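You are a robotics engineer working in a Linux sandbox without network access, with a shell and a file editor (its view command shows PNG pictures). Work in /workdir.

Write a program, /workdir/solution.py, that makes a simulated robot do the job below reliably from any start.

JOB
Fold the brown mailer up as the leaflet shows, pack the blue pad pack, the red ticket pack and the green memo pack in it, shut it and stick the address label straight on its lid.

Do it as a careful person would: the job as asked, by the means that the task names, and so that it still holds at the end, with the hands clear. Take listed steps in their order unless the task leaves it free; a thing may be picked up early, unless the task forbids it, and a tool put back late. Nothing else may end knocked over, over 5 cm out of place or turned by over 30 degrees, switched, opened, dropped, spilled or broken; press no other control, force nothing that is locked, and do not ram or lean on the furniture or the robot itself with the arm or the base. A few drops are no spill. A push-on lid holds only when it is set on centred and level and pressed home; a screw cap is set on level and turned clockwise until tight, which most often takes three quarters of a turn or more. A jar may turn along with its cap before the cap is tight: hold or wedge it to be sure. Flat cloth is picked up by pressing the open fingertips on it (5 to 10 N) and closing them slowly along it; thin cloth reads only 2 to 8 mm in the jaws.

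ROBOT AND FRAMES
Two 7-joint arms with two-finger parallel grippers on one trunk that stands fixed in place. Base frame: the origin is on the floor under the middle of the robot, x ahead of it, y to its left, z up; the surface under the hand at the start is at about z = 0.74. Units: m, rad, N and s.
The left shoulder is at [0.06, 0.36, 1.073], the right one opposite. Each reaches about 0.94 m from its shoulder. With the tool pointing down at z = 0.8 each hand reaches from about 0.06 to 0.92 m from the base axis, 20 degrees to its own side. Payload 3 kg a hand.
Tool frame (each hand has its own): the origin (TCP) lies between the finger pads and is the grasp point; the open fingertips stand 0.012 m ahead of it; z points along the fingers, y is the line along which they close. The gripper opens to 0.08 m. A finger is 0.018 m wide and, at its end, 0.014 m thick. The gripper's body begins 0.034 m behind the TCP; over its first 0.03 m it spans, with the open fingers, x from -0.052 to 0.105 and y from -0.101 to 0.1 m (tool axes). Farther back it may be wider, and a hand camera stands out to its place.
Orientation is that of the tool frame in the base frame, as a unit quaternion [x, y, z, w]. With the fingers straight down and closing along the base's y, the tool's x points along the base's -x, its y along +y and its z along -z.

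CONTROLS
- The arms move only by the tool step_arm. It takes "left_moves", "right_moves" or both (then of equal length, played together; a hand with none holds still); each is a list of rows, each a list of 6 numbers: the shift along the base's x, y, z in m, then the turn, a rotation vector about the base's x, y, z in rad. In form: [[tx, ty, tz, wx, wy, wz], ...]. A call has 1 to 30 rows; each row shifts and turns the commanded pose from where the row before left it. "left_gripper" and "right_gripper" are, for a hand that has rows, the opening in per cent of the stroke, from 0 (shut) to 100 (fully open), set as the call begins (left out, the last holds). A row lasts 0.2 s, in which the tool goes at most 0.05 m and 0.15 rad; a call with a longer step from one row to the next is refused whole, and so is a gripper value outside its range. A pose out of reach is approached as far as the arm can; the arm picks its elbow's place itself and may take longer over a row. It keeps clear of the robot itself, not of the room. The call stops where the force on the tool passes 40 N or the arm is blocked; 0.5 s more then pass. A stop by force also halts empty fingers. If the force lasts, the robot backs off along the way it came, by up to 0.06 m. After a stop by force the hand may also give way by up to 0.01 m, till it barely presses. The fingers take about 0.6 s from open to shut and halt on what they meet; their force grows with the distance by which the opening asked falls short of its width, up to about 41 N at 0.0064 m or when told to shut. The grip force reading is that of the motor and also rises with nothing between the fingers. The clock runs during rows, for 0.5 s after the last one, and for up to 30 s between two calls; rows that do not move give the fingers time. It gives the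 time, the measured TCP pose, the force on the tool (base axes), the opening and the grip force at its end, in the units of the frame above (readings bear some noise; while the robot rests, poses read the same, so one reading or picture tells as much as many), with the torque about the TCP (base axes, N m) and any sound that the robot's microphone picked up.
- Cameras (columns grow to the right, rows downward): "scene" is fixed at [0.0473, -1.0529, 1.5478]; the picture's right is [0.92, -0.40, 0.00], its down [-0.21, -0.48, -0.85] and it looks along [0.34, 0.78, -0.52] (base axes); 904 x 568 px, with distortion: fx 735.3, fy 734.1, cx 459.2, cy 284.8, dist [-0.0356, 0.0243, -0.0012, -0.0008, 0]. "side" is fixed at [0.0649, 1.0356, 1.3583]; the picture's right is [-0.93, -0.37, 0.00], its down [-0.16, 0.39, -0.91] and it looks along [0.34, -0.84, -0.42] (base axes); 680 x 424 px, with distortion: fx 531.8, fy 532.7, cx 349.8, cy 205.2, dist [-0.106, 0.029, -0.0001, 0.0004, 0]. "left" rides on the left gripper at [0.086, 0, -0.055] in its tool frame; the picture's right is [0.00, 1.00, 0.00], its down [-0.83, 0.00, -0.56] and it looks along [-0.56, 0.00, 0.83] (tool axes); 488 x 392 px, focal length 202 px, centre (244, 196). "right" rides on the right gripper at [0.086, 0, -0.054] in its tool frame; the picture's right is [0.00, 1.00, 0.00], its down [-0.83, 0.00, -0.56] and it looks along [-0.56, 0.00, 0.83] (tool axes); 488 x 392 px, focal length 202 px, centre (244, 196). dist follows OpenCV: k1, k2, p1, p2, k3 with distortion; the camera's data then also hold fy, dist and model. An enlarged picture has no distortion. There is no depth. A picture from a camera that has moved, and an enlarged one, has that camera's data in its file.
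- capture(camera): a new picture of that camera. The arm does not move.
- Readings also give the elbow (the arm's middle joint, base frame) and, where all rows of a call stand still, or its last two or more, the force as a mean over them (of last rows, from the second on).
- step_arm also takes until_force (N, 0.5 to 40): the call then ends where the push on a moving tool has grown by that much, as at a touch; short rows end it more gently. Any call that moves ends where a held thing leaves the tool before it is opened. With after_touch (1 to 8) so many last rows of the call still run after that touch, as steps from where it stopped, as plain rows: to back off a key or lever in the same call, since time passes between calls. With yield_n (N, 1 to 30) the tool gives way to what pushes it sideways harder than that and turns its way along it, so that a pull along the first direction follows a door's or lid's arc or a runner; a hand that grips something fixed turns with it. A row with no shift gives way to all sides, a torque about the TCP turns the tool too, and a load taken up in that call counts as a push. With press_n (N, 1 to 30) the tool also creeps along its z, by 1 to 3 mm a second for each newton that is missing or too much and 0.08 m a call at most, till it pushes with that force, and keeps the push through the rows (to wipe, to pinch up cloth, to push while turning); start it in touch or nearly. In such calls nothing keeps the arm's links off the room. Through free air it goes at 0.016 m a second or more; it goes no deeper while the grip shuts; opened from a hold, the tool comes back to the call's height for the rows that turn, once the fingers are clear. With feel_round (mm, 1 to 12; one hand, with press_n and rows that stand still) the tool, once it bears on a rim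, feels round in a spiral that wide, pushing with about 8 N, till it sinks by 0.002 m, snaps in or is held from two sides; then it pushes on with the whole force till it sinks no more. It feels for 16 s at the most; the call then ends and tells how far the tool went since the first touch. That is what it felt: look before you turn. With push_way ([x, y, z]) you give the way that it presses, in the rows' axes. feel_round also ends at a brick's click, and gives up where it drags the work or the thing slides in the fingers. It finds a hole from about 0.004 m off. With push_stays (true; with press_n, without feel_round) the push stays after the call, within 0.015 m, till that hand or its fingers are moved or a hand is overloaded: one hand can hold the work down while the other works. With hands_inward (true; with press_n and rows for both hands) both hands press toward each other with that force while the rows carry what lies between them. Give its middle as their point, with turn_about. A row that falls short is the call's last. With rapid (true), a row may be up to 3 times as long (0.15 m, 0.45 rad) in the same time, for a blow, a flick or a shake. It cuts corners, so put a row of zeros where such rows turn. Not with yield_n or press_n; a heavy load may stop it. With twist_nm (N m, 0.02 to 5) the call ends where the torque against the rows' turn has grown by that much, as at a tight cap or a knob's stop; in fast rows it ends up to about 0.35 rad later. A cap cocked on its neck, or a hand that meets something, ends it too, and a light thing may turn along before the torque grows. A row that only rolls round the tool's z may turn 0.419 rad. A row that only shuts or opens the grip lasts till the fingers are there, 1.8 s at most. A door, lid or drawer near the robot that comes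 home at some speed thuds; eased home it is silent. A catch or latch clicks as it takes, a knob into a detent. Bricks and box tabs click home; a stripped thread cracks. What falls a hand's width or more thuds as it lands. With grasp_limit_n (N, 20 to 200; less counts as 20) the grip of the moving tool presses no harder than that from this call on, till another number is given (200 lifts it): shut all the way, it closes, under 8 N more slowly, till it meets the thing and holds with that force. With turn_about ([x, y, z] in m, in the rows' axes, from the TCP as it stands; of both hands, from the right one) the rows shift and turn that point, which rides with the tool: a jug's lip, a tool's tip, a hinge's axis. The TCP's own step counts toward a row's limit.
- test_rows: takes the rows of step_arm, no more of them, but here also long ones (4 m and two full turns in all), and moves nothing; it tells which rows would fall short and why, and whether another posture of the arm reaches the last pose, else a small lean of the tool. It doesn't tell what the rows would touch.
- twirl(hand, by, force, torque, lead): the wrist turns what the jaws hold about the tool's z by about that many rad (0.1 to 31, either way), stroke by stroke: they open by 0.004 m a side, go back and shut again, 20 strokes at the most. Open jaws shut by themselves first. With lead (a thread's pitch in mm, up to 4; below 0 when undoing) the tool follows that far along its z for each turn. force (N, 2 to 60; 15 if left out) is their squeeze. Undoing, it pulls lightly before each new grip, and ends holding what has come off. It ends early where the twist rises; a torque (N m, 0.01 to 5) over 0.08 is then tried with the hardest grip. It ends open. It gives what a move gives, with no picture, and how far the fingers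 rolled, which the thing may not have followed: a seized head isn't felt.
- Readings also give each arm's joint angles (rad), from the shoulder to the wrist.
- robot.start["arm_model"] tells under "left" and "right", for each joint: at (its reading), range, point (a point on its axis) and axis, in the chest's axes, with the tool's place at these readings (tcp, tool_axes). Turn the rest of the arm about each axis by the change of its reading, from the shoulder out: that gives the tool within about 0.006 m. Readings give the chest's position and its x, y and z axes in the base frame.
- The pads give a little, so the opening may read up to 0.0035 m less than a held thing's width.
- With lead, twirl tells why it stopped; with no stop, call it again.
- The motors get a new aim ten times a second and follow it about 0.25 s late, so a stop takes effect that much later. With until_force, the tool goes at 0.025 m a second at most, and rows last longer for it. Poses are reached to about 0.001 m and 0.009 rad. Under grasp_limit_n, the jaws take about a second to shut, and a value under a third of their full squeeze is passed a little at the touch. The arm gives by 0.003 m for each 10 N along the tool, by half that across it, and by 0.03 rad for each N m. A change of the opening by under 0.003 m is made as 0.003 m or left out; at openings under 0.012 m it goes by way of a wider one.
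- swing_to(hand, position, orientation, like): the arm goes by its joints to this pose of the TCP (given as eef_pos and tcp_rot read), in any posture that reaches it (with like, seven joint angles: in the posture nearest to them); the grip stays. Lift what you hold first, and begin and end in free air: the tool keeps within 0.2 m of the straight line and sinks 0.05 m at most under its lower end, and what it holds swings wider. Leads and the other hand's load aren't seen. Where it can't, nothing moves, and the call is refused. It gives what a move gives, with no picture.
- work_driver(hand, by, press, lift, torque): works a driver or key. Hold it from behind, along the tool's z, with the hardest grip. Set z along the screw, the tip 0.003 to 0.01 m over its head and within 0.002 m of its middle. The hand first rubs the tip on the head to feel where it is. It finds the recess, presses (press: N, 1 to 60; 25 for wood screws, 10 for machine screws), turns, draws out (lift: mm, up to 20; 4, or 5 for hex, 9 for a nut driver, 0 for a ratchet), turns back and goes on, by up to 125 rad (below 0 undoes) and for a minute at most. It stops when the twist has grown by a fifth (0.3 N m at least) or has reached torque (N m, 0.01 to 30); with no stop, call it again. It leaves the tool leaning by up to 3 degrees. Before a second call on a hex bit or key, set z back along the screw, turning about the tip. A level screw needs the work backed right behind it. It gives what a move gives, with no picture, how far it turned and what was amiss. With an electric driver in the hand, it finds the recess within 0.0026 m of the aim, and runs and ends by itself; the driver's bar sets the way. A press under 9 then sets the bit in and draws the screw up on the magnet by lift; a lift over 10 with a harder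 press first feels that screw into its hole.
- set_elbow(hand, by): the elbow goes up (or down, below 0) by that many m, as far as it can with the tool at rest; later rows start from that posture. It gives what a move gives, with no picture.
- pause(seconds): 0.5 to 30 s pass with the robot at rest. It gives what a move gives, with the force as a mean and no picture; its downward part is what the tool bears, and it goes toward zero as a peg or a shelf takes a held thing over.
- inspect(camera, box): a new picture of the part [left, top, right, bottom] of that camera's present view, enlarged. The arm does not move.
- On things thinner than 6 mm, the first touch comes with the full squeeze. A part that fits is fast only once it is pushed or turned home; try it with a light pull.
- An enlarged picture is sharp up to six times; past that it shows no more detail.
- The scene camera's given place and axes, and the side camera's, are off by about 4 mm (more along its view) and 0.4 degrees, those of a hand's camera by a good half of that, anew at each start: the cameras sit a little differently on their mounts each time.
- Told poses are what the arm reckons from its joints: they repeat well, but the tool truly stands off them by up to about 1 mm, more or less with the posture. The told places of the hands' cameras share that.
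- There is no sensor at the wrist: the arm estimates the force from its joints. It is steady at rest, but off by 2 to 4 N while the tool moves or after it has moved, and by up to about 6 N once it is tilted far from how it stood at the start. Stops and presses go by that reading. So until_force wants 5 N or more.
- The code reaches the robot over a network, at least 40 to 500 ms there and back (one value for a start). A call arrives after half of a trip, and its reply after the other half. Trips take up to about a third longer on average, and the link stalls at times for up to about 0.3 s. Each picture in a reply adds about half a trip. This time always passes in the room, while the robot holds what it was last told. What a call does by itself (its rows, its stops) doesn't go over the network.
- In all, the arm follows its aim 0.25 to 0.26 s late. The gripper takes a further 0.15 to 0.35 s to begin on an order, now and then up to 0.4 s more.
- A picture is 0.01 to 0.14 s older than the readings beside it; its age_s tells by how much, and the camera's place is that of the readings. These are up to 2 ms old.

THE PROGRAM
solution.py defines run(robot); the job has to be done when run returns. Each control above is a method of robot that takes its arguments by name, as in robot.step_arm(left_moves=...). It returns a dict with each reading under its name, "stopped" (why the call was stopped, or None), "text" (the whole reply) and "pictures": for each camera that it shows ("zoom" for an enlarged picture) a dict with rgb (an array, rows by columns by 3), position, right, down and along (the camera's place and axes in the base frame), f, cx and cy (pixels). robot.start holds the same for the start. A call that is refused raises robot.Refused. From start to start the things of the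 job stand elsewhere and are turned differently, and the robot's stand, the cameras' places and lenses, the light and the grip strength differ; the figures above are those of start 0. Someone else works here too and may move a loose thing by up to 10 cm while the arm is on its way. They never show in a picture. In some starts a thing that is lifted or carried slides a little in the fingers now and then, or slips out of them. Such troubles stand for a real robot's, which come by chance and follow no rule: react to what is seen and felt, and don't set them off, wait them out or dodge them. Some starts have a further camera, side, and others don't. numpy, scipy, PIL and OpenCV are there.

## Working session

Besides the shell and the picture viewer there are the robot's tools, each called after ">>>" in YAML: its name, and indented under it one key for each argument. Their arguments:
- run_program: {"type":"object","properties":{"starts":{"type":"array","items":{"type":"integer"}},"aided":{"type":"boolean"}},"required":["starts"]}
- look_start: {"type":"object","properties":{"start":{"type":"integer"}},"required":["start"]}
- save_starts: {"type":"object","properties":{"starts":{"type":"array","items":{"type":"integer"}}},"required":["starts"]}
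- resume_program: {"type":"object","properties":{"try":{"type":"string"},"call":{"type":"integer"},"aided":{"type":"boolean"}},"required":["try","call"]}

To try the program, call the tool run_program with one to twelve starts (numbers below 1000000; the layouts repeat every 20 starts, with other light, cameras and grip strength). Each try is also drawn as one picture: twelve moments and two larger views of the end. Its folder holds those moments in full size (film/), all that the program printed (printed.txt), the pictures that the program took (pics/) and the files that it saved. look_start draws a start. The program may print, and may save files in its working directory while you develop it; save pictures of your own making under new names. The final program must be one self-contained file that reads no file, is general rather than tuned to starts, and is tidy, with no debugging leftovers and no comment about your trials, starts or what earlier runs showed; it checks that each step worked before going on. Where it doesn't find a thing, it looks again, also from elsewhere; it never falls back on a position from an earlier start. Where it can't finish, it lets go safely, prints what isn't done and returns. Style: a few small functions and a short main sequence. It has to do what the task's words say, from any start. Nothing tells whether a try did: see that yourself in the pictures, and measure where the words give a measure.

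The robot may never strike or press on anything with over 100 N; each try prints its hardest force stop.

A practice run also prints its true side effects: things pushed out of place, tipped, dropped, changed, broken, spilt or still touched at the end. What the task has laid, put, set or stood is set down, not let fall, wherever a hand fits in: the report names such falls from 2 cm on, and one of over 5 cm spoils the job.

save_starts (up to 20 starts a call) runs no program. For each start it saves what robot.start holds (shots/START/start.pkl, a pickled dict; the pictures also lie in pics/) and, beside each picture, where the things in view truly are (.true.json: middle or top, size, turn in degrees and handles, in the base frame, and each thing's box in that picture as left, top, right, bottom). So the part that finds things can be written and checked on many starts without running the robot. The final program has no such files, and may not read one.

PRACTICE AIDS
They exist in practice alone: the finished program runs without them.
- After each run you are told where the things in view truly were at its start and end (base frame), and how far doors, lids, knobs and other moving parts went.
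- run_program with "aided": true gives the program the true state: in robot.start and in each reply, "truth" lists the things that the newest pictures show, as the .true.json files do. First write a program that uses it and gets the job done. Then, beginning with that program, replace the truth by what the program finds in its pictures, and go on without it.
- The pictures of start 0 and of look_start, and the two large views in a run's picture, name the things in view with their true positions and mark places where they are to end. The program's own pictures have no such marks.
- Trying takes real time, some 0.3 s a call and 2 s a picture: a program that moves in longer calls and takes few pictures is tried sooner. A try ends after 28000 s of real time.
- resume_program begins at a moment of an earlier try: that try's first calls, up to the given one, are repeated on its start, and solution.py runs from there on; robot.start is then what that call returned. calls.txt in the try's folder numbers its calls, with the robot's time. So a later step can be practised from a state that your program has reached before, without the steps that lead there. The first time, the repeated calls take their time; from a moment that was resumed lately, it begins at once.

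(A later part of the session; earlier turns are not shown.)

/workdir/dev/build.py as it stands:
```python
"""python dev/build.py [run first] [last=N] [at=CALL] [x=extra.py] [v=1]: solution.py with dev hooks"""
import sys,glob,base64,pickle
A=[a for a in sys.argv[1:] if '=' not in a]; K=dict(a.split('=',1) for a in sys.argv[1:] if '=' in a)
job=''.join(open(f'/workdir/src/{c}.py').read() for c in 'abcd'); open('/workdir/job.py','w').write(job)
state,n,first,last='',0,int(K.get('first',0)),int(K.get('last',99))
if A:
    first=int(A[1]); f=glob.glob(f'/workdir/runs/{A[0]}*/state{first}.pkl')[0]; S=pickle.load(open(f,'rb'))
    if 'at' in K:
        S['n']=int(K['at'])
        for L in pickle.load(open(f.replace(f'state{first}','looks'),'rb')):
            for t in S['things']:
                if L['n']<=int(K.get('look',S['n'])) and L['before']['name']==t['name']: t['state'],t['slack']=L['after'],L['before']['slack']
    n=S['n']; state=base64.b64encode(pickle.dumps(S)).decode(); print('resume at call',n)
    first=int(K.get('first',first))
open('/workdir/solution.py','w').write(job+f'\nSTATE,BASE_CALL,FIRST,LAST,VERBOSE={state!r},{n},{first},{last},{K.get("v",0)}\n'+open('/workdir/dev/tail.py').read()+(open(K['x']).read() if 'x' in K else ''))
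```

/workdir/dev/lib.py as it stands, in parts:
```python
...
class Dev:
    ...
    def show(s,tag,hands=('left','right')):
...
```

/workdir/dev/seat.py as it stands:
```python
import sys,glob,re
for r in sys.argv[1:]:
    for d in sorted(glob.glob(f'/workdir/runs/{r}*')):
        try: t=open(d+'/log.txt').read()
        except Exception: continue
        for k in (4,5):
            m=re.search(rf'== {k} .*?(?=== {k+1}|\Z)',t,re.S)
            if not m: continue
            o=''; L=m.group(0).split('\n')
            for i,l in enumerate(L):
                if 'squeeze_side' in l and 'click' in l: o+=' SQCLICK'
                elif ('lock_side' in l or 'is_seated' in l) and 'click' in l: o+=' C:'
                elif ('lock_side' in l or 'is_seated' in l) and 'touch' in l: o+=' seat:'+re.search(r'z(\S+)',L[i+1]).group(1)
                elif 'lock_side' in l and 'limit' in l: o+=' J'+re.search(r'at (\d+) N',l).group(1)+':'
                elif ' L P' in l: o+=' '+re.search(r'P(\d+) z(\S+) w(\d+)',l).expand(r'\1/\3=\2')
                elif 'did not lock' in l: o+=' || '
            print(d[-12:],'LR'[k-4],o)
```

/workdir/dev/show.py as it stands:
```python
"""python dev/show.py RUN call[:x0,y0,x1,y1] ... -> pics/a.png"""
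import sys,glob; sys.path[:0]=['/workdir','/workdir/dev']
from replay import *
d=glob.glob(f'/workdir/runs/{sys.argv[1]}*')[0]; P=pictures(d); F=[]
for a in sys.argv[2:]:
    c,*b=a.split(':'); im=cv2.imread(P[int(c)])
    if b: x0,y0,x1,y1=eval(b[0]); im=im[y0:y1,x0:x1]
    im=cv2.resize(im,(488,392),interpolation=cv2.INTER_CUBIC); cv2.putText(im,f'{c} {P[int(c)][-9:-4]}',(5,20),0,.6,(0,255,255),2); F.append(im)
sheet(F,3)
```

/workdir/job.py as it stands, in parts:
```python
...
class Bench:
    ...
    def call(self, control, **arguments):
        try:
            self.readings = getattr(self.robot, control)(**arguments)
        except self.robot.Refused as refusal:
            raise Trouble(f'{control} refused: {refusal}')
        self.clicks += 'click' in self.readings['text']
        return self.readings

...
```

```bash
cd /workdir && cat src/a.py
```

```text
"""Fold a mailer up, pack it, shut it and label it.

Lengths are in mm and angles in degrees, and heights count from the table top.
Poses are 4x4 matrices. Each thing has its own axes U, V and H (up); the
mailer's U points from its front wall to its lid, and its V to the left.
"""
from copy import copy
from functools import partial

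import cv2
import numpy as np
from scipy.spatial.distance import cdist
from scipy.spatial.transform import Rotation

U, V, H = np.eye(3)
TABLE = 740 * H


class Trouble(Exception):
    """A step did not go as it should."""


# ---------------------------------------------------------------- geometry

def unit(vector):
    return vector / np.linalg.norm(vector)


def arc(first, second, angle):
    """The direction that lies at `angle` from `first` toward `second`."""
    return first * np.cos(np.radians(angle)) + second * np.sin(np.radians(angle))


def rigid(origin=(0, 0, 0), turn=(0, 0, 0)):
    pose = np.eye(4)
    pose[:3, :3] = cv2.Rodrigues(np.radians(turn, dtype=float))[0]
    pose[:3, 3] = origin
    return pose


def about(point, turn):
    """The rotation by the vector `turn` about `point`."""
    return rigid(point, turn) @ rigid(np.negative(point))


def placed(pose, points):
    return points @ pose[:3, :3].T + pose[:3, 3]


def turned(vector, turn):
    return placed(rigid(turn=turn), vector)


def lean(toward, angle):
    """The direction of fingers that point down while the hand leans `toward` by `angle`."""
    return -arc(H, toward, angle)


def tool(point, z, x, at=(0, 0, 12)):
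    """The tool pose with axes z and x that has the tool's point `at` on `point`."""
    x = unit(x - z * (x @ z))
    pose = rigid(point)
    pose[:3, :3] = np.c_[x, np.cross(z, x), z]
    return pose @ rigid(np.negative(at))


def twist(start, end):
    """The shift and the turn that lead from one pose to another."""
    turn = Rotation.from_matrix(end[:3, :3] @ start[:3, :3].T).as_rotvec(degrees=True)
    return end[:3, 3] - start[:3, 3], turn


def moved(pose, shift=(0, 0, 0), turn=(0, 0, 0)):
    return rigid(shift) @ about(pose[:3, 3], turn) @ pose


def steps_between(start, end, step, turn_step):
    shift, turn = twist(start, end)
    count = int(max(np.linalg.norm(shift) / step, np.linalg.norm(turn) / turn_step)) + 1
    return count, shift / count, turn / count


def traced(path):
    """Closely spaced poses along a path."""
    poses = []
    for start, end in zip(path, path[1:]):
        count, shift, turn = steps_between(start, end, 15, 3)
        poses += [moved(start, k * shift, k * turn) for k in range(1, count + 1)]
    return poses


def oblong(u0, u1, v0, v1):
    return [(u0, v0), (u1, v0), (u1, v1), (u0, v1)]


def prism(outline, bottom, top):
    return np.array([(u, v, h) for h in (bottom, top) for u, v in outline], float)


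# ------------------------------------------------------------------ things

CARD = 3.0
MID = CARD / 2
BASE_U, BASE_V = 51.6, 83.2
WALL, WALL_TOP, LID = 71.0, 6.7, 99.9
EAR_V, WING_V = 80.0, 72.0
RIM = 74.0
PACK_HEIGHT, PACK_GRIP = 16.0, 8.0
LOWEST_TIP = 38.0
LABEL_HEIGHT, LABEL_SAG, LAYING_TURN = 75.5, 33, 1.0
SIDE_FOLDS = 'outer', 'top', 'inner'
FRONT_CREASE = -BASE_U * U + MID * H
BACK_CREASE = BASE_U * U + MID * H
LABEL_CORNER = -23 * U - 17 * V
HOVER = 6.7 * V + 48 * H
FEEDER = prism(oblong(-30, 113, -59, 59), -LABEL_HEIGHT, 0)


def mailer_panels():
    """name: (parent, point on the crease, axis of the crease, corners) of the flat blank."""
    tuck_half = [(222.4, 67.5), (266.5, 67.5), (276.5, 64.8), (283.8, 57.5), (286.5, 47.5)]
    ear = [(55.2, 80), (55.2, 127), (104.3, 127), (119, 101), (119.6, 80)]
    wing = [(125, 72), (127, 88), (134, 105), (149, 123), (169, 133.5), (194, 133.5), (215, 72)]
    panels = {
        'base': (None, U, U, oblong(-BASE_U, BASE_U, -BASE_V, BASE_V)),
        'front': ('base', -BASE_U * U, V, oblong(-122.4, -BASE_U, -80, 80)),
        'back': ('base', BASE_U * U, -V, oblong(BASE_U, 122.5, -80, 80)),
        'lid': ('back', 122.5 * U, -V, oblong(122.5, 222.4, -72, 72)),
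        'tuck': ('lid', 222.4 * U, -V, tuck_half + [(u, -v) for u, v in tuck_half]),
    }
    for side, sign in (('left', 1), ('right', -1)):
        for name, parent, crease, outline in (
                ('front ear', 'front', EAR_V, [(-u, v) for u, v in ear]),
                ('back ear', 'back', EAR_V, ear),
                ('wing', 'lid', WING_V, wing),
                ('outer', 'base', BASE_V, oblong(-53, 53, BASE_V, 154.3)),
                ('top', f'{side} outer', 154.3, oblong(-49, 49, 154.3, 161)),
                ('inner', f'{side} top', 161, [(-49, 161), (49, 161), (45, 230), (-45, 230)])):
            panels[f'{side} {name}'] = (parent, sign * crease * V, sign * U,
                                        [(u, sign * v) for u, v in outline])
    return {name: (parent, crease + MID * H, axis, prism(outline, 0, CARD))
            for name, (parent, crease, axis, outline) in panels.items()}


LABEL_PANELS = {'slope': (None, LABEL_CORNER, -U, prism(oblong(-30, 30, -40, 40), 0, 0.2))}


class Thing:
    """A thing of one colour, made of convex panels that may hinge on each other.

    `state` holds its place, its pitch about the back crease and each panel's fold;
    `slack` tells how far these may drift between two looks.
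    """

    def __init__(self, name, colour, panels):
        self.name, self.colour, self.panels = name, colour, panels
        self.state = dict.fromkeys(['x', 'y', 'z', 'yaw', 'pitch', *panels], 0.0)
        self.slack = {'x': 10, 'y': 10, 'yaw': 5}
        self.fresh = []

    @property
    def frame(self):
        state = self.state
        return (rigid((state['x'], state['y'], state['z']), state['yaw'] * H)
                @ about(BASE_U * U, state['pitch'] * V))

    @property
    def place(self):
        return np.array([self.state[key] for key in ('x', 'y', 'yaw')])

    def put(self, frame):
        """Take the thing to lie flat in this frame."""
        self.state.update(zip('xyz', frame[:3, 3]), yaw=np.degrees(np.arctan2(frame[1, 0], frame[0, 0])))

    def expect(self, fold, angle):
        """Note a fold that is being made, for the next look to measure."""
        self.state[fold], self.slack[fold] = angle, 3
        self.fresh = [*self.fresh, fold]

    def fix(self, fold, angle):
        self.state[fold] = angle
        self.slack.pop(fold, None)
        self.fresh = [other for other in self.fresh if other != fold]

    def tool(self, *where):
        return self.frame @ tool(*where)

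    def solids(self, frame):
        poses, solids = {None: frame}, []
        for name, (parent, crease, axis, corners) in self.panels.items():
            fold = self.state[name]
            poses[name] = poses[parent] @ about(crease, fold * axis) if fold else poses[parent]
            solids.append(placed(poses[name], corners))
        return solids


class Pack(Thing):
    def __init__(self, name, colour, length, width):
        top = prism(oblong(-length / 2, length / 2, -width / 2, width / 2), PACK_HEIGHT - 0.2, PACK_HEIGHT)
        super().__init__(name, colour, {'top': (None, U, U, top)})
        self.length, self.width = length, width
        self.off_middle = length - 85


# ------------------------------------------------------------------ vision

ZOOM = 2
FARTHEST = 680


def log_colours(rgb):
    image = cv2.resize(rgb, None, fx=ZOOM, fy=ZOOM, interpolation=cv2.INTER_CUBIC)
    return np.log(cv2.GaussianBlur(image.astype(np.float32), (0, 0), 1.2) + 4)


def table_colour(rgb):
    """The colour of the greenest of the picture's large areas, whatever the camera's cast."""
    logs = log_colours(rgb)[::3, ::3].reshape(-1, 3)
    tints = logs[:, ::2] - logs[:, 1:2]
    greenness = -tints @ (1, 0.5)
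    alike = greenness > np.percentile(greenness, 80)
    for _ in range(3):
        alike = np.linalg.norm(tints - np.median(tints[alike], axis=0), axis=1) < 0.12
    return np.median(logs[alike], axis=0)


def grown(mask, size):
    return cv2.dilate(mask.astype(np.uint8), np.ones((size, size), np.uint8)) > 0


def shrunk(mask, size):
    return ~grown(~mask, size)


class View:
    """A picture, sorted into colours by how they differ from the table's.

    `mount` is the camera's error on its mount: three shifts and three turns.
    What the solids `hiding` cover counts as no colour.
    """

    def __init__(self, picture, table, mount, hiding=()):
        self.eye = 1000 * np.array(picture['position']) - TABLE
        self.axes = np.array([picture[axis] for axis in ('right', 'down', 'along')])
        self.focus = ZOOM * picture['f']
        self.centre = ZOOM * np.array([picture['cx'], picture['cy']]) - 0.5
        self.mount = mount
        logs = log_colours(picture['rgb']) - table
        light = logs[..., 1]
        red, blue = logs[..., 0] - light, logs[..., 2] - light
        overexposed = (logs + table).max(2) > np.log(250)
        grey = np.hypot(red - 0.22, blue - 0.18) < np.where(overexposed, 0.24, 0.15)
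        like_table = (np.hypot(red, blue) < 0.2) & (blue < 0.12)
        glare = light > max(np.median(np.r_[light[like_table], 0]), 0) + 0.33
        self.masks = {
            'table': grown(shrunk(like_table & ~glare, 5), 5),
            'surely table': grown(shrunk(like_table & ~glare & (red < 0.12), 5), 5),
            'brown': np.hypot(red - 0.43, blue + 0.14) < 0.12,
            'blue': blue > 0.33,
            'red': (red > 0.65) & (blue > -0.1),
            'green': (blue < np.where(glare, 0.03, -0.25)) & (red < 0.1),
            'white': shrunk(grown(grey & (light > 0.25), 9), 9),
            'dark': grey & (light < 0.1),
        }
        hidden = np.zeros(light.shape, np.uint8)
        for solid in hiding:
            cv2.fillConvexPoly(hidden, cv2.convexHull(self.project(self.seen(solid)).astype(np.int32)), 1)
        self.masks = {colour: mask & ~grown(hidden, 9) for colour, mask in self.masks.items()}

    def seen(self, points):
        """The points in the camera's axes."""
        return ((points - self.eye) @ self.axes.T - self.mount[:3]) @ rigid(turn=self.mount[3:])[:3, :3]

    def project(self, seen):
        return self.centre + self.focus * seen[..., :2] / np.maximum(seen[..., 2:], 5)

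    def shows(self, colour, points, but=np.False_):
        mask = np.pad(self.masks[colour] & ~but, 1)
        pixels = np.clip(self.project(self.seen(points)) + 1.5, 0, np.array(mask.shape[::-1]) - 1).astype(int)
        return mask[pixels[..., 1], pixels[..., 0]]

    def patch(self, pack):
        """The convex patch of the pack's colour, across its print, where the pack is expected."""
        mask = grown(shrunk(self.masks[pack.colour], 3), 3)
        parts = cv2.connectedComponents(mask.astype(np.uint8))[1]
        pixels = np.argwhere(mask)[:, ::-1]
        numbers = parts[mask]
        pixels = pixels[np.isin(numbers, numbers[self.beyond(pixels, pack.solids(pack.frame)) < 2])]
        patch = np.zeros(mask.shape, np.uint8)
        if len(pixels):
            cv2.fillConvexPoly(patch, cv2.convexHull(pixels.astype(np.int32)), 1)
        return patch > 0

    def outline(self, thing):
        """Pixels, in the thing's neighbourhood, where its colour borders on a background that hides nothing."""
        inside, outside, border = self.masks[thing.colour], self.masks['table'], 1
        if thing.colour == 'brown':
            border = 7
        elif thing.colour == 'white':
            outside = grown(outside | self.masks['dark'] | self.masks['brown'], 11) & ~inside
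        else:
            outside = ~self.patch(thing)
        pixels = np.argwhere(~outside & grown(outside, 3) & grown(inside, border))[:, ::-1].astype(float)
        pixels = pixels[self.beyond(pixels, thing.solids(thing.frame)) < 150]
        return pixels[::len(pixels) // 700 + 1]

    def beyond(self, pixels, solids):
        """How far each pixel lies outside the solids' silhouette, in pixels or, close up, in 0.6 mm."""
        distances = []
        for solid in map(self.seen, solids):
            corners = self.project(solid)
            hull = cv2.convexHull(corners.astype(np.float32), returnPoints=False)[:, 0]
            corners, play = corners[hull], np.hypot(1, 0.6 * self.focus / np.maximum(solid[hull, 2:], 30))
            normals = (np.roll(corners, -1, axis=0) - corners) @ [[0, -1], [1, 0]]
            normals /= (np.linalg.norm(normals, axis=1, keepdims=True) + 1e-9) * (play + np.roll(play, -1)) / 2
            distances.append((normals @ pixels.T - (normals * corners).sum(1)[:, None]).max(0))
        return np.min(distances, axis=0)


def probes(solids):
    """Points spread through the solids."""
    points = np.concatenate([solid.mean(0) + share * (solid - solid.mean(0))
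                             for solid in solids for share in (0.85, 0.55, 0.2)])
    return points[::2 * (len(points) // 120) + 1]


def search(thing, views, places):
    """Put the thing at the one of the places that best matches the views."""
    marks = [(thing.colour, probes(thing.solids(np.eye(4))))]
    if thing.colour == 'white':
        marks.append(('dark', prism(oblong(45, 100, -45, 45), -15, 0)))
    yaws = np.arange(-90, 90, 7.5)
    scores = np.zeros((len(yaws), len(places)))
    for score, yaw in zip(scores, yaws):
        for colour, points in marks:
            points = places[:, None] + turned(points, yaw * H) + thing.state['z'] * H
            for view in views:
                score += view.shows(colour, points).mean(1) - view.shows('table', points).mean(1)
    turn, place = np.unravel_index(scores.argmax(), scores.shape)
    thing.state.update(x=places[place, 0], y=places[place, 1], yaw=yaws[turn])


def settle(misfit, knobs):
    """Robust least squares over knobs (container, key, expected spread)."""
    start = np.array([values[key] for values, key, _ in knobs], float)
    spreads = np.array([spread for _, _, spread in knobs])

    def misfit_at(change):
        for (values, key, _), value in zip(knobs, start + change * spreads):
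            values[key] = value
        return misfit()

    change, nudges = np.zeros(len(knobs)), np.eye(len(knobs))
    for scale in (16, 16, 8, 8, 4, 4, 3, 2, 2, 2):
        errors = misfit_at(change)
        slopes = np.array([misfit_at(change + 1e-3 * nudge) - errors for nudge in nudges]) / 1e-3
        weighted = slopes * (scale / (scale ** 2 + errors ** 2)) ** 2
        change -= np.linalg.solve(weighted @ slopes.T + nudges, weighted @ errors + change)
    return misfit_at(change)


def fit(thing, views, mounts=()):
    """Fit the thing's silhouette to the views; returns the share of its outline that agrees.

    Fresh folds may lie anywhere; where the views can't tell, they stay as expected.
    """
    outlines = [view.outline(thing) for view in views]
    blur, expected = [0.0], dict(thing.state)

    def misfit():
        solids = thing.solids(thing.frame)
        return np.concatenate([view.beyond(pixels, solids) - blur[0]
                               for view, pixels in zip(views, outlines)])

    def cost(fold, angle):
        thing.state[fold] = angle
        points = probes(thing.solids(thing.frame))
        over_table = sum(view.shows('table', points).sum() for view in views)
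        return np.minimum(np.abs(misfit()) / 10, 1).sum() + 6 * over_table + abs(angle - expected[fold]) / 8

    spreads = {**thing.slack, **dict.fromkeys(thing.fresh, 12)}
    knobs = [(thing.state, key, spread) for key, spread in spreads.items()] + [(blur, 0, 0.3)]
    knobs += [(mount, i, 2.5 if i < 3 else 0.3) for mount in mounts for i in range(6)]
    for _ in range(3):
        before = thing.place
        for fold in thing.fresh:
            thing.state[fold] = min(expected[fold] + np.arange(-100, 101, 10), key=lambda angle: cost(fold, angle))
        errors = np.abs(settle(misfit, knobs))
        if np.abs(thing.place - before).max() < 5:
            break
    return (errors < 3).sum() / max((errors < 25).sum(), 60)


def showing(thing, views):
    """How much of the thing shows its colour, less what shows bare table, in the best view.

    The sheen on a pack's cover can look like the table, so none is counted within its patch.
    """
    def share(view):
        cover = view.patch(thing) if isinstance(thing, Pack) else np.False_
        return view.shows(thing.colour, points).mean() - view.shows('table', points, but=cover).mean()

    points = probes(thing.solids(thing.frame))
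    return max(map(share, views))


# ------------------------------------------------------- room on the table

CELL = 5
GRID = np.moveaxis(np.mgrid[100:1100:CELL, -700:700:CELL, :1][..., 0], 0, -1)
TALL = 140


def cells(points):
    index = np.rint((points[..., :2] - GRID[0, 0, :2]) / CELL).astype(int)
    return np.clip(index[..., 0], 0, GRID.shape[0] - 1), np.clip(index[..., 1], 0, GRID.shape[1] - 1)


def footprint(solids):
    mask = np.zeros(GRID.shape[:2], np.uint8)
    for solid in solids:
        cv2.fillConvexPoly(mask, cv2.convexHull(np.column_stack(cells(solid)[::-1]).astype(np.int32)), 1)
    return mask > 0


def distances_to(mask):
    """Each cell's distance from the mask, below zero within it."""
    outside, inside = (cv2.distanceTransform(part.astype(np.uint8), cv2.DIST_L2, 5) for part in (~mask, mask))
    return CELL * np.clip(outside - inside, -100, 100)


def bare_table(views, colour='surely table'):
    seen = np.any([view.shows(colour, GRID) for view in views], axis=0)
    _, parts = cv2.connectedComponents(grown(shrunk(seen, 3), 3).astype(np.uint8))
    sizes = np.bincount(parts.ravel(), minlength=2)
    return (parts > 0) & (sizes[parts] > 300)


def thinned(balls):
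    """One ball (x, y, z, radius) for each small cube of space."""
    return balls[np.unique(np.rint(balls / 12), axis=0, return_index=True)[1]]


def filled(solids):
    """Balls of no size all through the solids."""
    points = np.concatenate([(solid + share * (solid[:, None] - solid)).reshape(-1, 3)
                             for solid in solids for share in (0, 0.2, 0.4)])
    return thinned(np.c_[points, np.zeros(len(points))])


def spread_over(places, points):
    """A thing's points for each of the places (x, y, yaw)."""
    spots = (places[:, :1] + 1j * places[:, 1:2]
             + (points[:, 0] + 1j * points[:, 1]) * np.exp(1j * np.radians(places[:, 2:])))
    return np.stack(np.broadcast_arrays(spots.real, spots.imag, points[:, 2]), -1)


def below(balls, top):
    return thinned(balls[balls[:, 2] - balls[:, 3] < top] * (1, 1, 0, 1))


def lack(mask, balls, top, places, wanted):
    """For each place, how much the balls that reach below `top` lack of the wanted distance from the mask."""
    balls = below(balls, top)
    found = distances_to(mask)[cells(spread_over(places, balls))] - balls[:, 3]
    return wanted - found.min(1, initial=wanted)


def covered(balls, top, places):
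    """The cells under the balls that reach below `top`, at any of the places."""
    balls, mask = below(balls, top), np.zeros(GRID.shape[:2], np.uint8)
    for points in spread_over(places, balls):
        for row, column, radius in zip(*cells(points), balls[:, 3]):
            cv2.circle(mask, (int(column), int(row)), round(radius / CELL), 1, -1)
    return shrunk(grown(mask, 7), 7)
```

```bash
cd /workdir && export OMP_NUM_THREADS=1 OPENBLAS_NUM_THREADS=1
python dev/build.py && awk 'length>120' job.py | wc -l; python -m pyflakes job.py 2>&1 | head
```

```text
0
python3.13: No module named pyflakes
```

>>> run_program:
  starts: [166,169,171,172,174,175,176,177,178,179,180,188]

```text
start 166: the program ran to its end; ended at 1263 s after 554 calls; force stops 0; side effects: none; picture: runs/113_start166/film.png
truly, at the start (base frame, m): brown mailer middle [0.402, 0.108, 0.741], turned -102.0 degrees; blue pad pack middle [0.686, 0.349, 0.748], turned 79.0 degrees; brown mailer inside top [0.406, 0.107, 0.743], turned -102.0 degrees; red ticket pack middle [0.565, 0.309, 0.748], turned 161.0 degrees; green memo pack middle [0.566, 0.422, 0.748], turned 48.0 degrees; address label middle [0.599, -0.173, 0.816], turned -67.0 degrees; brown mailer right back ear middle [0.464, -0.01, 0.741], turned to 0.0 degrees (shut 90.0, open 0.0); brown mailer right lid wing middle [0.549, -0.024, 0.741], turned to 0.0 degrees (shut 90.0, open 0.0); brown mailer left inner wall middle [0.443, 0.3, 0.741], turned to -0.0 degrees (shut 90.0, open 0.0); brown mailer right wall top middle [0.369, -0.046, 0.741], turned to -0.0 degrees (shut 90.0, open 0.0); brown mailer right inner wall middle [0.361, -0.083, 0.741], turned to -0.0 degrees (shut 90.0, open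 0.0); brown mailer right outer wall middle [0.377, -0.008, 0.741], turned to -0.0 degrees (shut 90.0, open 0.0); label feeder middle [0.648, -0.152, 0.777], turned -67.0 degrees; brown mailer left wall top middle [0.435, 0.262, 0.741], turned to -0.0 degrees (shut 90.0, open 0.0); brown mailer back wall middle [0.487, 0.09, 0.741], turned to -0.0 degrees (shut 90.0, open 0.0); brown mailer lid middle [0.571, 0.072, 0.741], turned to -0.0 degrees (shut 90.0, open 0.0)
truly, at the end (base frame, m): brown mailer middle [0.502, -0.004, 0.741], turned -90.0 degrees; blue pad pack middle [0.502, -0.002, 0.751], turned 89.0 degrees; brown mailer inside top [0.506, -0.004, 0.743], turned -90.0 degrees; red ticket pack middle [0.501, -0.002, 0.767], turned -91.0 degrees; green memo pack middle [0.501, 0.0, 0.783], turned 90.0 degrees; address label middle [0.502, -0.021, 0.812], turned -89.0 degrees; brown mailer right wall top middle [0.502, -0.084, 0.813], turned to 89.4 degrees (shut 90.0, open 0.0); brown mailer left wall top middle [0.501, 0.076, 0.813], turned to 89.9 degrees (shut 90.0, open 0.0); brown mailer right outer wall middle [0.502, -0.087, 0.777], turned to 89.6 degrees (shut 90.0, open 0.0); brown mailer right front ear middle [0.473, -0.084, 0.776], turned to 89.5 degrees (shut 90.0, open 0.0); brown mailer left outer wall middle [0.501, 0.08, 0.777], turned to 89.6 degrees (shut 90.0, open 0.0); brown mailer right lid wing middle [0.504, -0.075, 0.784], turned to 91.8 degrees (shut 90.0, open 0.0); brown mailer left front ear middle [0.472, 0.076, 0.776], turned to 89.5 degrees (shut 90.0, open 0.0); brown mailer right inner wall middle [0.502, -0.08, 0.778], turned to 90.0 degrees (shut 90.0, open 0.0); brown mailer left lid wing middle [0.504, 0.069, 0.784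], turned to 89.2 degrees (shut 90.0, open 0.0); brown mailer left inner wall middle [0.501, 0.073, 0.778], turned to 89.5 degrees (shut 90.0, open 0.0)
truly, parts that move: brown mailer right back ear turns from 90 (shut) to 0 (open) degrees: 0 at the start, -22.7 to 167.4 on the way, 90 at the end; brown mailer right lid wing turns from 90 (shut) to 0 (open) degrees: 0 at the start, -12.1 to 165.8 on the way, 91.8 at the end; brown mailer left inner wall turns from 90 (shut) to 0 (open) degrees: -0 at the start, -0 to 110.6 on the way, 89.5 at the end; brown mailer right wall top turns from 90 (shut) to 0 (open) degrees: -0 at the start, -0.4 to 98.9 on the way, 89.4 at the end; brown mailer right inner wall turns from 90 (shut) to 0 (open) degrees: -0 at the start, -0 to 114.8 on the way, 90 at the end; brown mailer right outer wall turns from 90 (shut) to 0 (open) degrees: -0 at the start, -0 to 90.3 on the way, 89.6 at the end; brown mailer left wall top turns from 90 (shut) to 0 (open) degrees: -0 at the start, -0 to 93 on the way, 89.9 at the end; brown mailer back wall turns from 90 (shut) to 0 (open) degrees: -0 at the start, -0 to 146.1 on the way, 91.1 at the end
make room: the blue pad pack has been moved
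END #554 1262s cpu 89

start 169: the program ran to its end; ended at 1292 s after 555 calls; force stops 0; side effects: none; picture: runs/113_start169/film.png
truly, at the start (base frame, m): brown mailer middle [0.481, 0.087, 0.741], turned -123.0 degrees; blue pad pack middle [0.679, 0.351, 0.748], turned 148.0 degrees; brown mailer inside top [0.484, 0.085, 0.743], turned -123.0 degrees; red ticket pack middle [0.697, 0.238, 0.748], turned 9.0 degrees; green memo pack middle [0.413, 0.321, 0.748], turned 123.0 degrees; address label middle [0.647, -0.211, 0.816], turned -119.0 degrees; brown mailer left front ear middle [0.465, 0.22, 0.741], turned to -0.0 degrees (shut 90.0, open 0.0); brown mailer right lid wing middle [0.572, -0.088, 0.741], turned to 0.0 degrees (shut 90.0, open 0.0); brown mailer right back ear middle [0.497, -0.045, 0.741], turned to 0.0 degrees (shut 90.0, open 0.0); brown mailer right wall top middle [0.395, -0.045, 0.741], turned to -0.0 degrees (shut 90.0, open 0.0); brown mailer right outer wall middle [0.416, -0.013, 0.741], turned to -0.0 degrees (shut 90.0, open 0.0); brown mailer left wall top middle [0.567, 0.22, 0.741], turned to -0.0 degrees (shut 90.0, open 0.0); brown mailer lid middle [0.626, -0.006, 0.741], turned to -0.0 degrees (shut 90.0, open 0.0); brown mailer left outer wall middle [0.546, 0.187, 0.741], turned to -0.0 degrees (shut 90.0, open 0.0); brown mailer back wall middle [0.554, 0.04, 0.741], turned to -0.0 degrees (shut 90.0, open 0.0); brown mailer right inner wall middle [0.375, -0.077, 0.741], turned to -0.0 degrees (shut 90.0, open 0.0)
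truly, at the end (base frame, m): brown mailer middle [0.503, 0.005, 0.741], turned -91.0 degrees; blue pad pack middle [0.502, 0.003, 0.751], turned -92.0 degrees; brown mailer inside top [0.507, 0.005, 0.743], turned -91.0 degrees; red ticket pack middle [0.504, 0.005, 0.767], turned 88.0 degrees; green memo pack middle [0.502, 0.005, 0.783], turned -92.0 degrees; address label middle [0.503, -0.014, 0.812], turned -91.0 degrees; brown mailer right wall top middle [0.502, -0.075, 0.813], turned to 90.2 degrees (shut 90.0, open 0.0); brown mailer left wall top middle [0.504, 0.085, 0.812], turned to 91.5 degrees (shut 90.0, open 0.0); brown mailer right outer wall middle [0.502, -0.078, 0.777], turned to 89.6 degrees (shut 90.0, open 0.0); brown mailer left outer wall middle [0.504, 0.089, 0.777], turned to 89.6 degrees (shut 90.0, open 0.0); brown mailer left front ear middle [0.475, 0.086, 0.776], turned to 89.5 degrees (shut 90.0, open 0.0); brown mailer right front ear middle [0.473, -0.075, 0.776], turned to 89.6 degrees (shut 90.0, open 0.0); brown mailer right lid wing middle [0.504, -0.066, 0.784], turned to 91.8 degrees (shut 90.0, open 0.0); brown mailer left lid wing middle [0.506, 0.077, 0.784], turned to 90.1 degrees (shut 90.0, open 0.0); brown mailer right inner wall middle [0.502, -0.071, 0.778], turned to 89.2 degrees (shut 90.0, open 0.0); brown mailer left inner wall middle [0.504, 0.081, 0.778], turned to 88.0 degrees (shut 90.0, open 0.0)
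truly, parts that move: brown mailer left front ear turns from 90 (shut) to 0 (open) degrees: -0 at the start, -10.2 to 153.8 on the way, 89.5 at the end; brown mailer right lid wing turns from 90 (shut) to 0 (open) degrees: 0 at the start, -12.7 to 165.6 on the way, 91.8 at the end; brown mailer right back ear turns from 90 (shut) to 0 (open) degrees: 0 at the start, -22.4 to 165.9 on the way, 90 at the end; brown mailer right wall top turns from 90 (shut) to 0 (open) degrees: -0 at the start, -0.4 to 98.7 on the way, 90.2 at the end; brown mailer right outer wall turns from 90 (shut) to 0 (open) degrees: -0 at the start, -0 to 90.4 on the way, 89.6 at the end; brown mailer left wall top turns from 90 (shut) to 0 (open) degrees: -0 at the start, -0 to 93.6 on the way, 91.5 at the end; brown mailer lid turns from 90 (shut) to 0 (open) degrees: -0 at the start, -102.8 to 91.5 on the way, 91.5 at the end; brown mailer left outer wall turns from 90 (shut) to 0 (open) degrees: -0 at the start, -0 to 90.4 on the way, 89.6 at the end
END #555 1292s cpu 78

start 171: the program ran to its end; ended at 1461 s after 624 calls; force stops 0; side effects: none; picture: runs/113_start171/film.png
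truly, at the start (base frame, m): brown mailer middle [0.502, -0.03, 0.741], turned -108.0 degrees; blue pad pack middle [0.632, 0.301, 0.748], turned 29.0 degrees; brown mailer inside top [0.505, -0.031, 0.743], turned -108.0 degrees; red ticket pack middle [0.747, 0.2, 0.748], turned -98.0 degrees; green memo pack middle [0.419, 0.25, 0.748], turned -121.0 degrees; address label middle [0.695, -0.258, 0.816], turned -76.0 degrees; label feeder middle [0.746, -0.245, 0.777], turned -76.0 degrees; brown mailer right lid wing middle [0.634, -0.177, 0.741], turned to 0.0 degrees (shut 90.0, open 0.0); brown mailer lid middle [0.665, -0.084, 0.741], turned to -0.0 degrees (shut 90.0, open 0.0); brown mailer tuck flap middle [0.743, -0.11, 0.741], turned to -0.0 degrees (shut 90.0, open 0.0); brown mailer right back ear middle [0.55, -0.154, 0.741], turned to 0.0 degrees (shut 90.0, open 0.0); brown mailer back wall middle [0.584, -0.057, 0.741], turned to -0.0 degrees (shut 90.0, open 0.0); brown mailer left lid wing middle [0.695, 0.009, 0.741], turned to 0.0 degrees (shut 90.0, open 0.0); brown mailer left back ear middle [0.615, 0.041, 0.741], turned to 0.0 degrees (shut 90.0, open 0.0); brown mailer right outer wall middle [0.464, -0.143, 0.741], turned to -0.0 degrees (shut 90.0, open 0.0); brown mailer right wall top middle [0.452, -0.179, 0.741], turned to -0.0 degrees (shut 90.0, open 0.0)
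truly, at the end (base frame, m): brown mailer middle [0.505, 0.003, 0.741], turned -90.0 degrees; blue pad pack middle [0.506, 0.003, 0.751], turned 91.0 degrees; brown mailer inside top [0.509, 0.003, 0.743], turned -90.0 degrees; red ticket pack middle [0.505, 0.002, 0.767], turned 90.0 degrees; green memo pack middle [0.505, 0.006, 0.783], turned -90.0 degrees; address label middle [0.513, -0.019, 0.812], turned -92.0 degrees; brown mailer right wall top middle [0.505, -0.077, 0.812], turned to 90.7 degrees (shut 90.0, open 0.0); brown mailer left wall top middle [0.505, 0.083, 0.813], turned to 90.0 degrees (shut 90.0, open 0.0); brown mailer right outer wall middle [0.505, -0.08, 0.777], turned to 89.6 degrees (shut 90.0, open 0.0); brown mailer left outer wall middle [0.505, 0.087, 0.777], turned to 89.6 degrees (shut 90.0, open 0.0); brown mailer right front ear middle [0.475, -0.077, 0.776], turned to 89.7 degrees (shut 90.0, open 0.0); brown mailer right lid wing middle [0.507, -0.069, 0.784], turned to 90.5 degrees (shut 90.0, open 0.0); brown mailer left front ear middle [0.476, 0.084, 0.776], turned to 89.5 degrees (shut 90.0, open 0.0); brown mailer right inner wall middle [0.505, -0.073, 0.778], turned to 88.7 degrees (shut 90.0, open 0.0); brown mailer left lid wing middle [0.508, 0.076, 0.784], turned to 89.2 degrees (shut 90.0, open 0.0); brown mailer left inner wall middle [0.505, 0.08, 0.778], turned to 89.4 degrees (shut 90.0, open 0.0)
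truly, parts that move: brown mailer right lid wing turns from 90 (shut) to 0 (open) degrees: 0 at the start, -13.4 to 162.7 on the way, 90.5 at the end; brown mailer lid turns from 90 (shut) to 0 (open) degrees: -0 at the start, -102.3 to 91.5 on the way, 91.5 at the end; brown mailer tuck flap turns from 90 (shut) to 0 (open) degrees: -0 at the start, -0 to 114.1 on the way, 88.1 at the end; brown mailer right back ear turns from 90 (shut) to 0 (open) degrees: 0 at the start, -21.5 to 167 on the way, 90 at the end; brown mailer back wall turns from 90 (shut) to 0 (open) degrees: -0 at the start, -0 to 145.7 on the way, 91 at the end; brown mailer left lid wing turns from 90 (shut) to 0 (open) degrees: 0 at the start, -0.5 to 156.2 on the way, 89.2 at the end; brown mailer left back ear turns from 90 (shut) to 0 (open) degrees: 0 at the start, -21.5 to 151 on the way, 89.5 at the end; brown mailer right outer wall turns from 90 (shut) to 0 (open) degrees: -0 at the start, -0 to 90.4 on the way, 89.6 at the end
   #441 stow stopped in row 9 (left hand): the held thing left the tool; the commanded pose is now the  []
put the packs in: the green memo pack is not in the fingers
END #624 1460s cpu 85

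start 172: the program ran to its end; ended at 1335 s after 578 calls; force stops 0; side effects: none; picture: runs/113_start172/film.png
truly, at the start (base frame, m): brown mailer middle [0.448, -0.084, 0.741], turned -76.0 degrees; blue pad pack middle [0.603, 0.255, 0.748], turned 27.0 degrees; brown mailer inside top [0.451, -0.083, 0.743], turned -76.0 degrees; red ticket pack middle [0.622, 0.119, 0.748], turned -177.0 degrees; green memo pack middle [0.425, 0.245, 0.748], turned 101.0 degrees; address label middle [0.662, -0.277, 0.816], turned -118.0 degrees; brown mailer left inner wall middle [0.401, 0.106, 0.741], turned to -0.0 degrees (shut 90.0, open 0.0); brown mailer left wall top middle [0.41, 0.069, 0.741], turned to -0.0 degrees (shut 90.0, open 0.0); brown mailer right back ear middle [0.555, -0.163, 0.741], turned to 0.0 degrees (shut 90.0, open 0.0); brown mailer right wall top middle [0.485, -0.237, 0.741], turned to -0.0 degrees (shut 90.0, open 0.0); brown mailer right outer wall middle [0.476, -0.2, 0.741], turned to -0.0 degrees (shut 90.0, open 0.0); brown mailer left back ear middle [0.506, 0.036, 0.741], turned to 0.0 degrees (shut 90.0, open 0.0); brown mailer right inner wall middle [0.495, -0.274, 0.741], turned to -0.0 degrees (shut 90.0, open 0.0); brown mailer left outer wall middle [0.419, 0.031, 0.741], turned to -0.0 degrees (shut 90.0, open 0.0); brown mailer left lid wing middle [0.591, 0.052, 0.741], turned to 0.0 degrees (shut 90.0, open 0.0); brown mailer right lid wing middle [0.638, -0.138, 0.741], turned to 0.0 degrees (shut 90.0, open 0.0)
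truly, at the end (base frame, m): brown mailer middle [0.503, 0.006, 0.741], turned -90.0 degrees; blue pad pack middle [0.503, 0.003, 0.751], turned 90.0 degrees; brown mailer inside top [0.507, 0.006, 0.743], turned -90.0 degrees; red ticket pack middle [0.503, 0.002, 0.767], turned -90.0 degrees; green memo pack middle [0.504, 0.006, 0.783], turned -91.0 degrees; address label middle [0.501, -0.012, 0.812], turned -90.0 degrees; brown mailer left wall top middle [0.504, 0.086, 0.813], turned to 90.2 degrees (shut 90.0, open 0.0); brown mailer right wall top middle [0.503, -0.075, 0.813], turned to 89.8 degrees (shut 90.0, open 0.0); brown mailer left outer wall middle [0.504, 0.089, 0.777], turned to 89.6 degrees (shut 90.0, open 0.0); brown mailer right outer wall middle [0.503, -0.078, 0.777], turned to 89.6 degrees (shut 90.0, open 0.0); brown mailer left front ear middle [0.474, 0.086, 0.776], turned to 89.5 degrees (shut 90.0, open 0.0); brown mailer right front ear middle [0.474, -0.074, 0.776], turned to 89.5 degrees (shut 90.0, open 0.0); brown mailer left lid wing middle [0.506, 0.077, 0.784], turned to 90.9 degrees (shut 90.0, open 0.0); brown mailer right lid wing middle [0.505, -0.066, 0.784], turned to 91.3 degrees (shut 90.0, open 0.0); brown mailer left inner wall middle [0.504, 0.082, 0.778], turned to 89.2 degrees (shut 90.0, open 0.0); brown mailer right inner wall middle [0.503, -0.071, 0.778], turned to 89.6 degrees (shut 90.0, open 0.0)
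truly, parts that move: brown mailer left inner wall turns from 90 (shut) to 0 (open) degrees: -0 at the start, -0 to 110.1 on the way, 89.2 at the end; brown mailer left wall top turns from 90 (shut) to 0 (open) degrees: -0 at the start, -0 to 94 on the way, 90.2 at the end; brown mailer right back ear turns from 90 (shut) to 0 (open) degrees: 0 at the start, -21.7 to 168.5 on the way, 90 at the end; brown mailer right wall top turns from 90 (shut) to 0 (open) degrees: -0 at the start, -0.4 to 98.2 on the way, 89.8 at the end; brown mailer right outer wall turns from 90 (shut) to 0 (open) degrees: -0 at the start, -0 to 90.3 on the way, 89.6 at the end; brown mailer left back ear turns from 90 (shut) to 0 (open) degrees: 0 at the start, -21.7 to 154.2 on the way, 89.5 at the end; brown mailer right inner wall turns from 90 (shut) to 0 (open) degrees: -0 at the start, -0 to 113.6 on the way, 89.6 at the end; brown mailer left outer wall turns from 90 (shut) to 0 (open) degrees: -0 at the start, -0 to 90.3 on the way, 89.6 at the end
END #578 1334s cpu 77

start 174: the program ran to its end; ended at 1303 s after 551 calls; force stops 1, the hardest at 40 N; side effects: none; picture: runs/113_start174/film.png
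truly, at the start (base frame, m): brown mailer middle [0.396, 0.057, 0.741], turned -75.0 degrees; blue pad pack middle [0.641, 0.353, 0.748], turned 23.0 degrees; brown mailer inside top [0.4, 0.058, 0.743], turned -75.0 degrees; red ticket pack middle [0.596, 0.252, 0.748], turned 165.0 degrees; green memo pack middle [0.391, 0.344, 0.748], turned 71.0 degrees; address label middle [0.574, -0.165, 0.816], turned -111.0 degrees; brown mailer right lid wing middle [0.587, 0.007, 0.741], turned to 0.0 degrees (shut 90.0, open 0.0); label feeder middle [0.623, -0.184, 0.777], turned -111.0 degrees; brown mailer right back ear middle [0.505, -0.02, 0.741], turned to 0.0 degrees (shut 90.0, open 0.0); brown mailer lid middle [0.563, 0.102, 0.741], turned to -0.0 degrees (shut 90.0, open 0.0); brown mailer tuck flap middle [0.642, 0.123, 0.741], turned to -0.0 degrees (shut 90.0, open 0.0); brown mailer back wall middle [0.48, 0.08, 0.741], turned to -0.0 degrees (shut 90.0, open 0.0); brown mailer right wall top middle [0.437, -0.095, 0.741], turned to -0.0 degrees (shut 90.0, open 0.0); brown mailer right outer wall middle [0.427, -0.058, 0.741], turned to -0.0 degrees (shut 90.0, open 0.0); brown mailer left lid wing middle [0.537, 0.196, 0.741], turned to 0.0 degrees (shut 90.0, open 0.0); brown mailer right inner wall middle [0.447, -0.132, 0.741], turned to -0.0 degrees (shut 90.0, open 0.0)
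truly, at the end (base frame, m): brown mailer middle [0.504, 0.025, 0.741], turned -90.0 degrees; blue pad pack middle [0.504, 0.024, 0.751], turned 90.0 degrees; brown mailer inside top [0.508, 0.025, 0.743], turned -90.0 degrees; red ticket pack middle [0.504, 0.026, 0.767], turned -90.0 degrees; green memo pack middle [0.503, 0.027, 0.783], turned 90.0 degrees; address label middle [0.505, 0.004, 0.812], turned -91.0 degrees; brown mailer right wall top middle [0.504, -0.055, 0.812], turned to 91.1 degrees (shut 90.0, open 0.0); label feeder middle [0.623, -0.184, 0.777], turned -112.0 degrees; brown mailer left wall top middle [0.504, 0.105, 0.813], turned to 90.1 degrees (shut 90.0, open 0.0); brown mailer right outer wall middle [0.504, -0.058, 0.777], turned to 89.6 degrees (shut 90.0, open 0.0); brown mailer left outer wall middle [0.504, 0.109, 0.777], turned to 89.6 degrees (shut 90.0, open 0.0); brown mailer right front ear middle [0.475, -0.055, 0.776], turned to 89.7 degrees (shut 90.0, open 0.0); brown mailer left front ear middle [0.475, 0.105, 0.776], turned to 89.5 degrees (shut 90.0, open 0.0); brown mailer right lid wing middle [0.506, -0.046, 0.784], turned to 92.2 degrees (shut 90.0, open 0.0); brown mailer right inner wall middle [0.504, -0.051, 0.778], turned to 88.3 degrees (shut 90.0, open 0.0); brown mailer left lid wing middle [0.506, 0.097, 0.784], turned to 90.8 degrees (shut 90.0, open 0.0)
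truly, parts that move: brown mailer right lid wing turns from 90 (shut) to 0 (open) degrees: 0 at the start, -12.3 to 164 on the way, 92.2 at the end; brown mailer right back ear turns from 90 (shut) to 0 (open) degrees: 0 at the start, -20.6 to 168.6 on the way, 90 at the end; brown mailer lid turns from 90 (shut) to 0 (open) degrees: -0 at the start, -102.2 to 91.5 on the way, 91.5 at the end; brown mailer tuck flap turns from 90 (shut) to 0 (open) degrees: -0 at the start, -0 to 114.1 on the way, 88.1 at the end; brown mailer back wall turns from 90 (shut) to 0 (open) degrees: -0 at the start, -0 to 145.3 on the way, 91.1 at the end; brown mailer right wall top turns from 90 (shut) to 0 (open) degrees: -0 at the start, -0.4 to 99.5 on the way, 91.1 at the end; brown mailer right outer wall turns from 90 (shut) to 0 (open) degrees: -0 at the start, -0 to 90.4 on the way, 89.6 at the end; brown mailer left lid wing turns from 90 (shut) to 0 (open) degrees: 0 at the start, -0.5 to 162.9 on the way, 90.8 at the end
   #143 unpin stopped in row 2 (right hand): the force on the tool passed its limit at 40 N (the reading []
END #551 1302s cpu 74

start 175: the program ran to its end; ended at 1260 s after 557 calls; force stops 0; side effects: none; picture: runs/113_start175/film.png
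truly, at the start (base frame, m): brown mailer middle [0.445, -0.061, 0.741], turned -69.0 degrees; blue pad pack middle [0.685, 0.262, 0.748], turned -55.0 degrees; brown mailer inside top [0.449, -0.059, 0.743], turned -69.0 degrees; red ticket pack middle [0.642, 0.143, 0.748], turned -6.0 degrees; green memo pack middle [0.424, 0.239, 0.748], turned 132.0 degrees; address label middle [0.626, -0.341, 0.816], turned -85.0 degrees; label feeder middle [0.679, -0.336, 0.777], turned -85.0 degrees; brown mailer right back ear middle [0.562, -0.126, 0.741], turned to 0.0 degrees (shut 90.0, open 0.0); brown mailer right inner wall middle [0.515, -0.243, 0.741], turned to -0.0 degrees (shut 90.0, open 0.0); brown mailer right lid wing middle [0.641, -0.091, 0.741], turned to 0.0 degrees (shut 90.0, open 0.0); brown mailer right wall top middle [0.502, -0.208, 0.741], turned to -0.0 degrees (shut 90.0, open 0.0); brown mailer right outer wall middle [0.488, -0.172, 0.741], turned to -0.0 degrees (shut 90.0, open 0.0); brown mailer back wall middle [0.527, -0.029, 0.741], turned to -0.0 degrees (shut 90.0, open 0.0); brown mailer lid middle [0.607, 0.001, 0.741], turned to -0.0 degrees (shut 90.0, open 0.0); brown mailer left lid wing middle [0.571, 0.092, 0.741], turned to 0.0 degrees (shut 90.0, open 0.0); brown mailer right front ear middle [0.402, -0.187, 0.741], turned to -0.0 degrees (shut 90.0, open 0.0)
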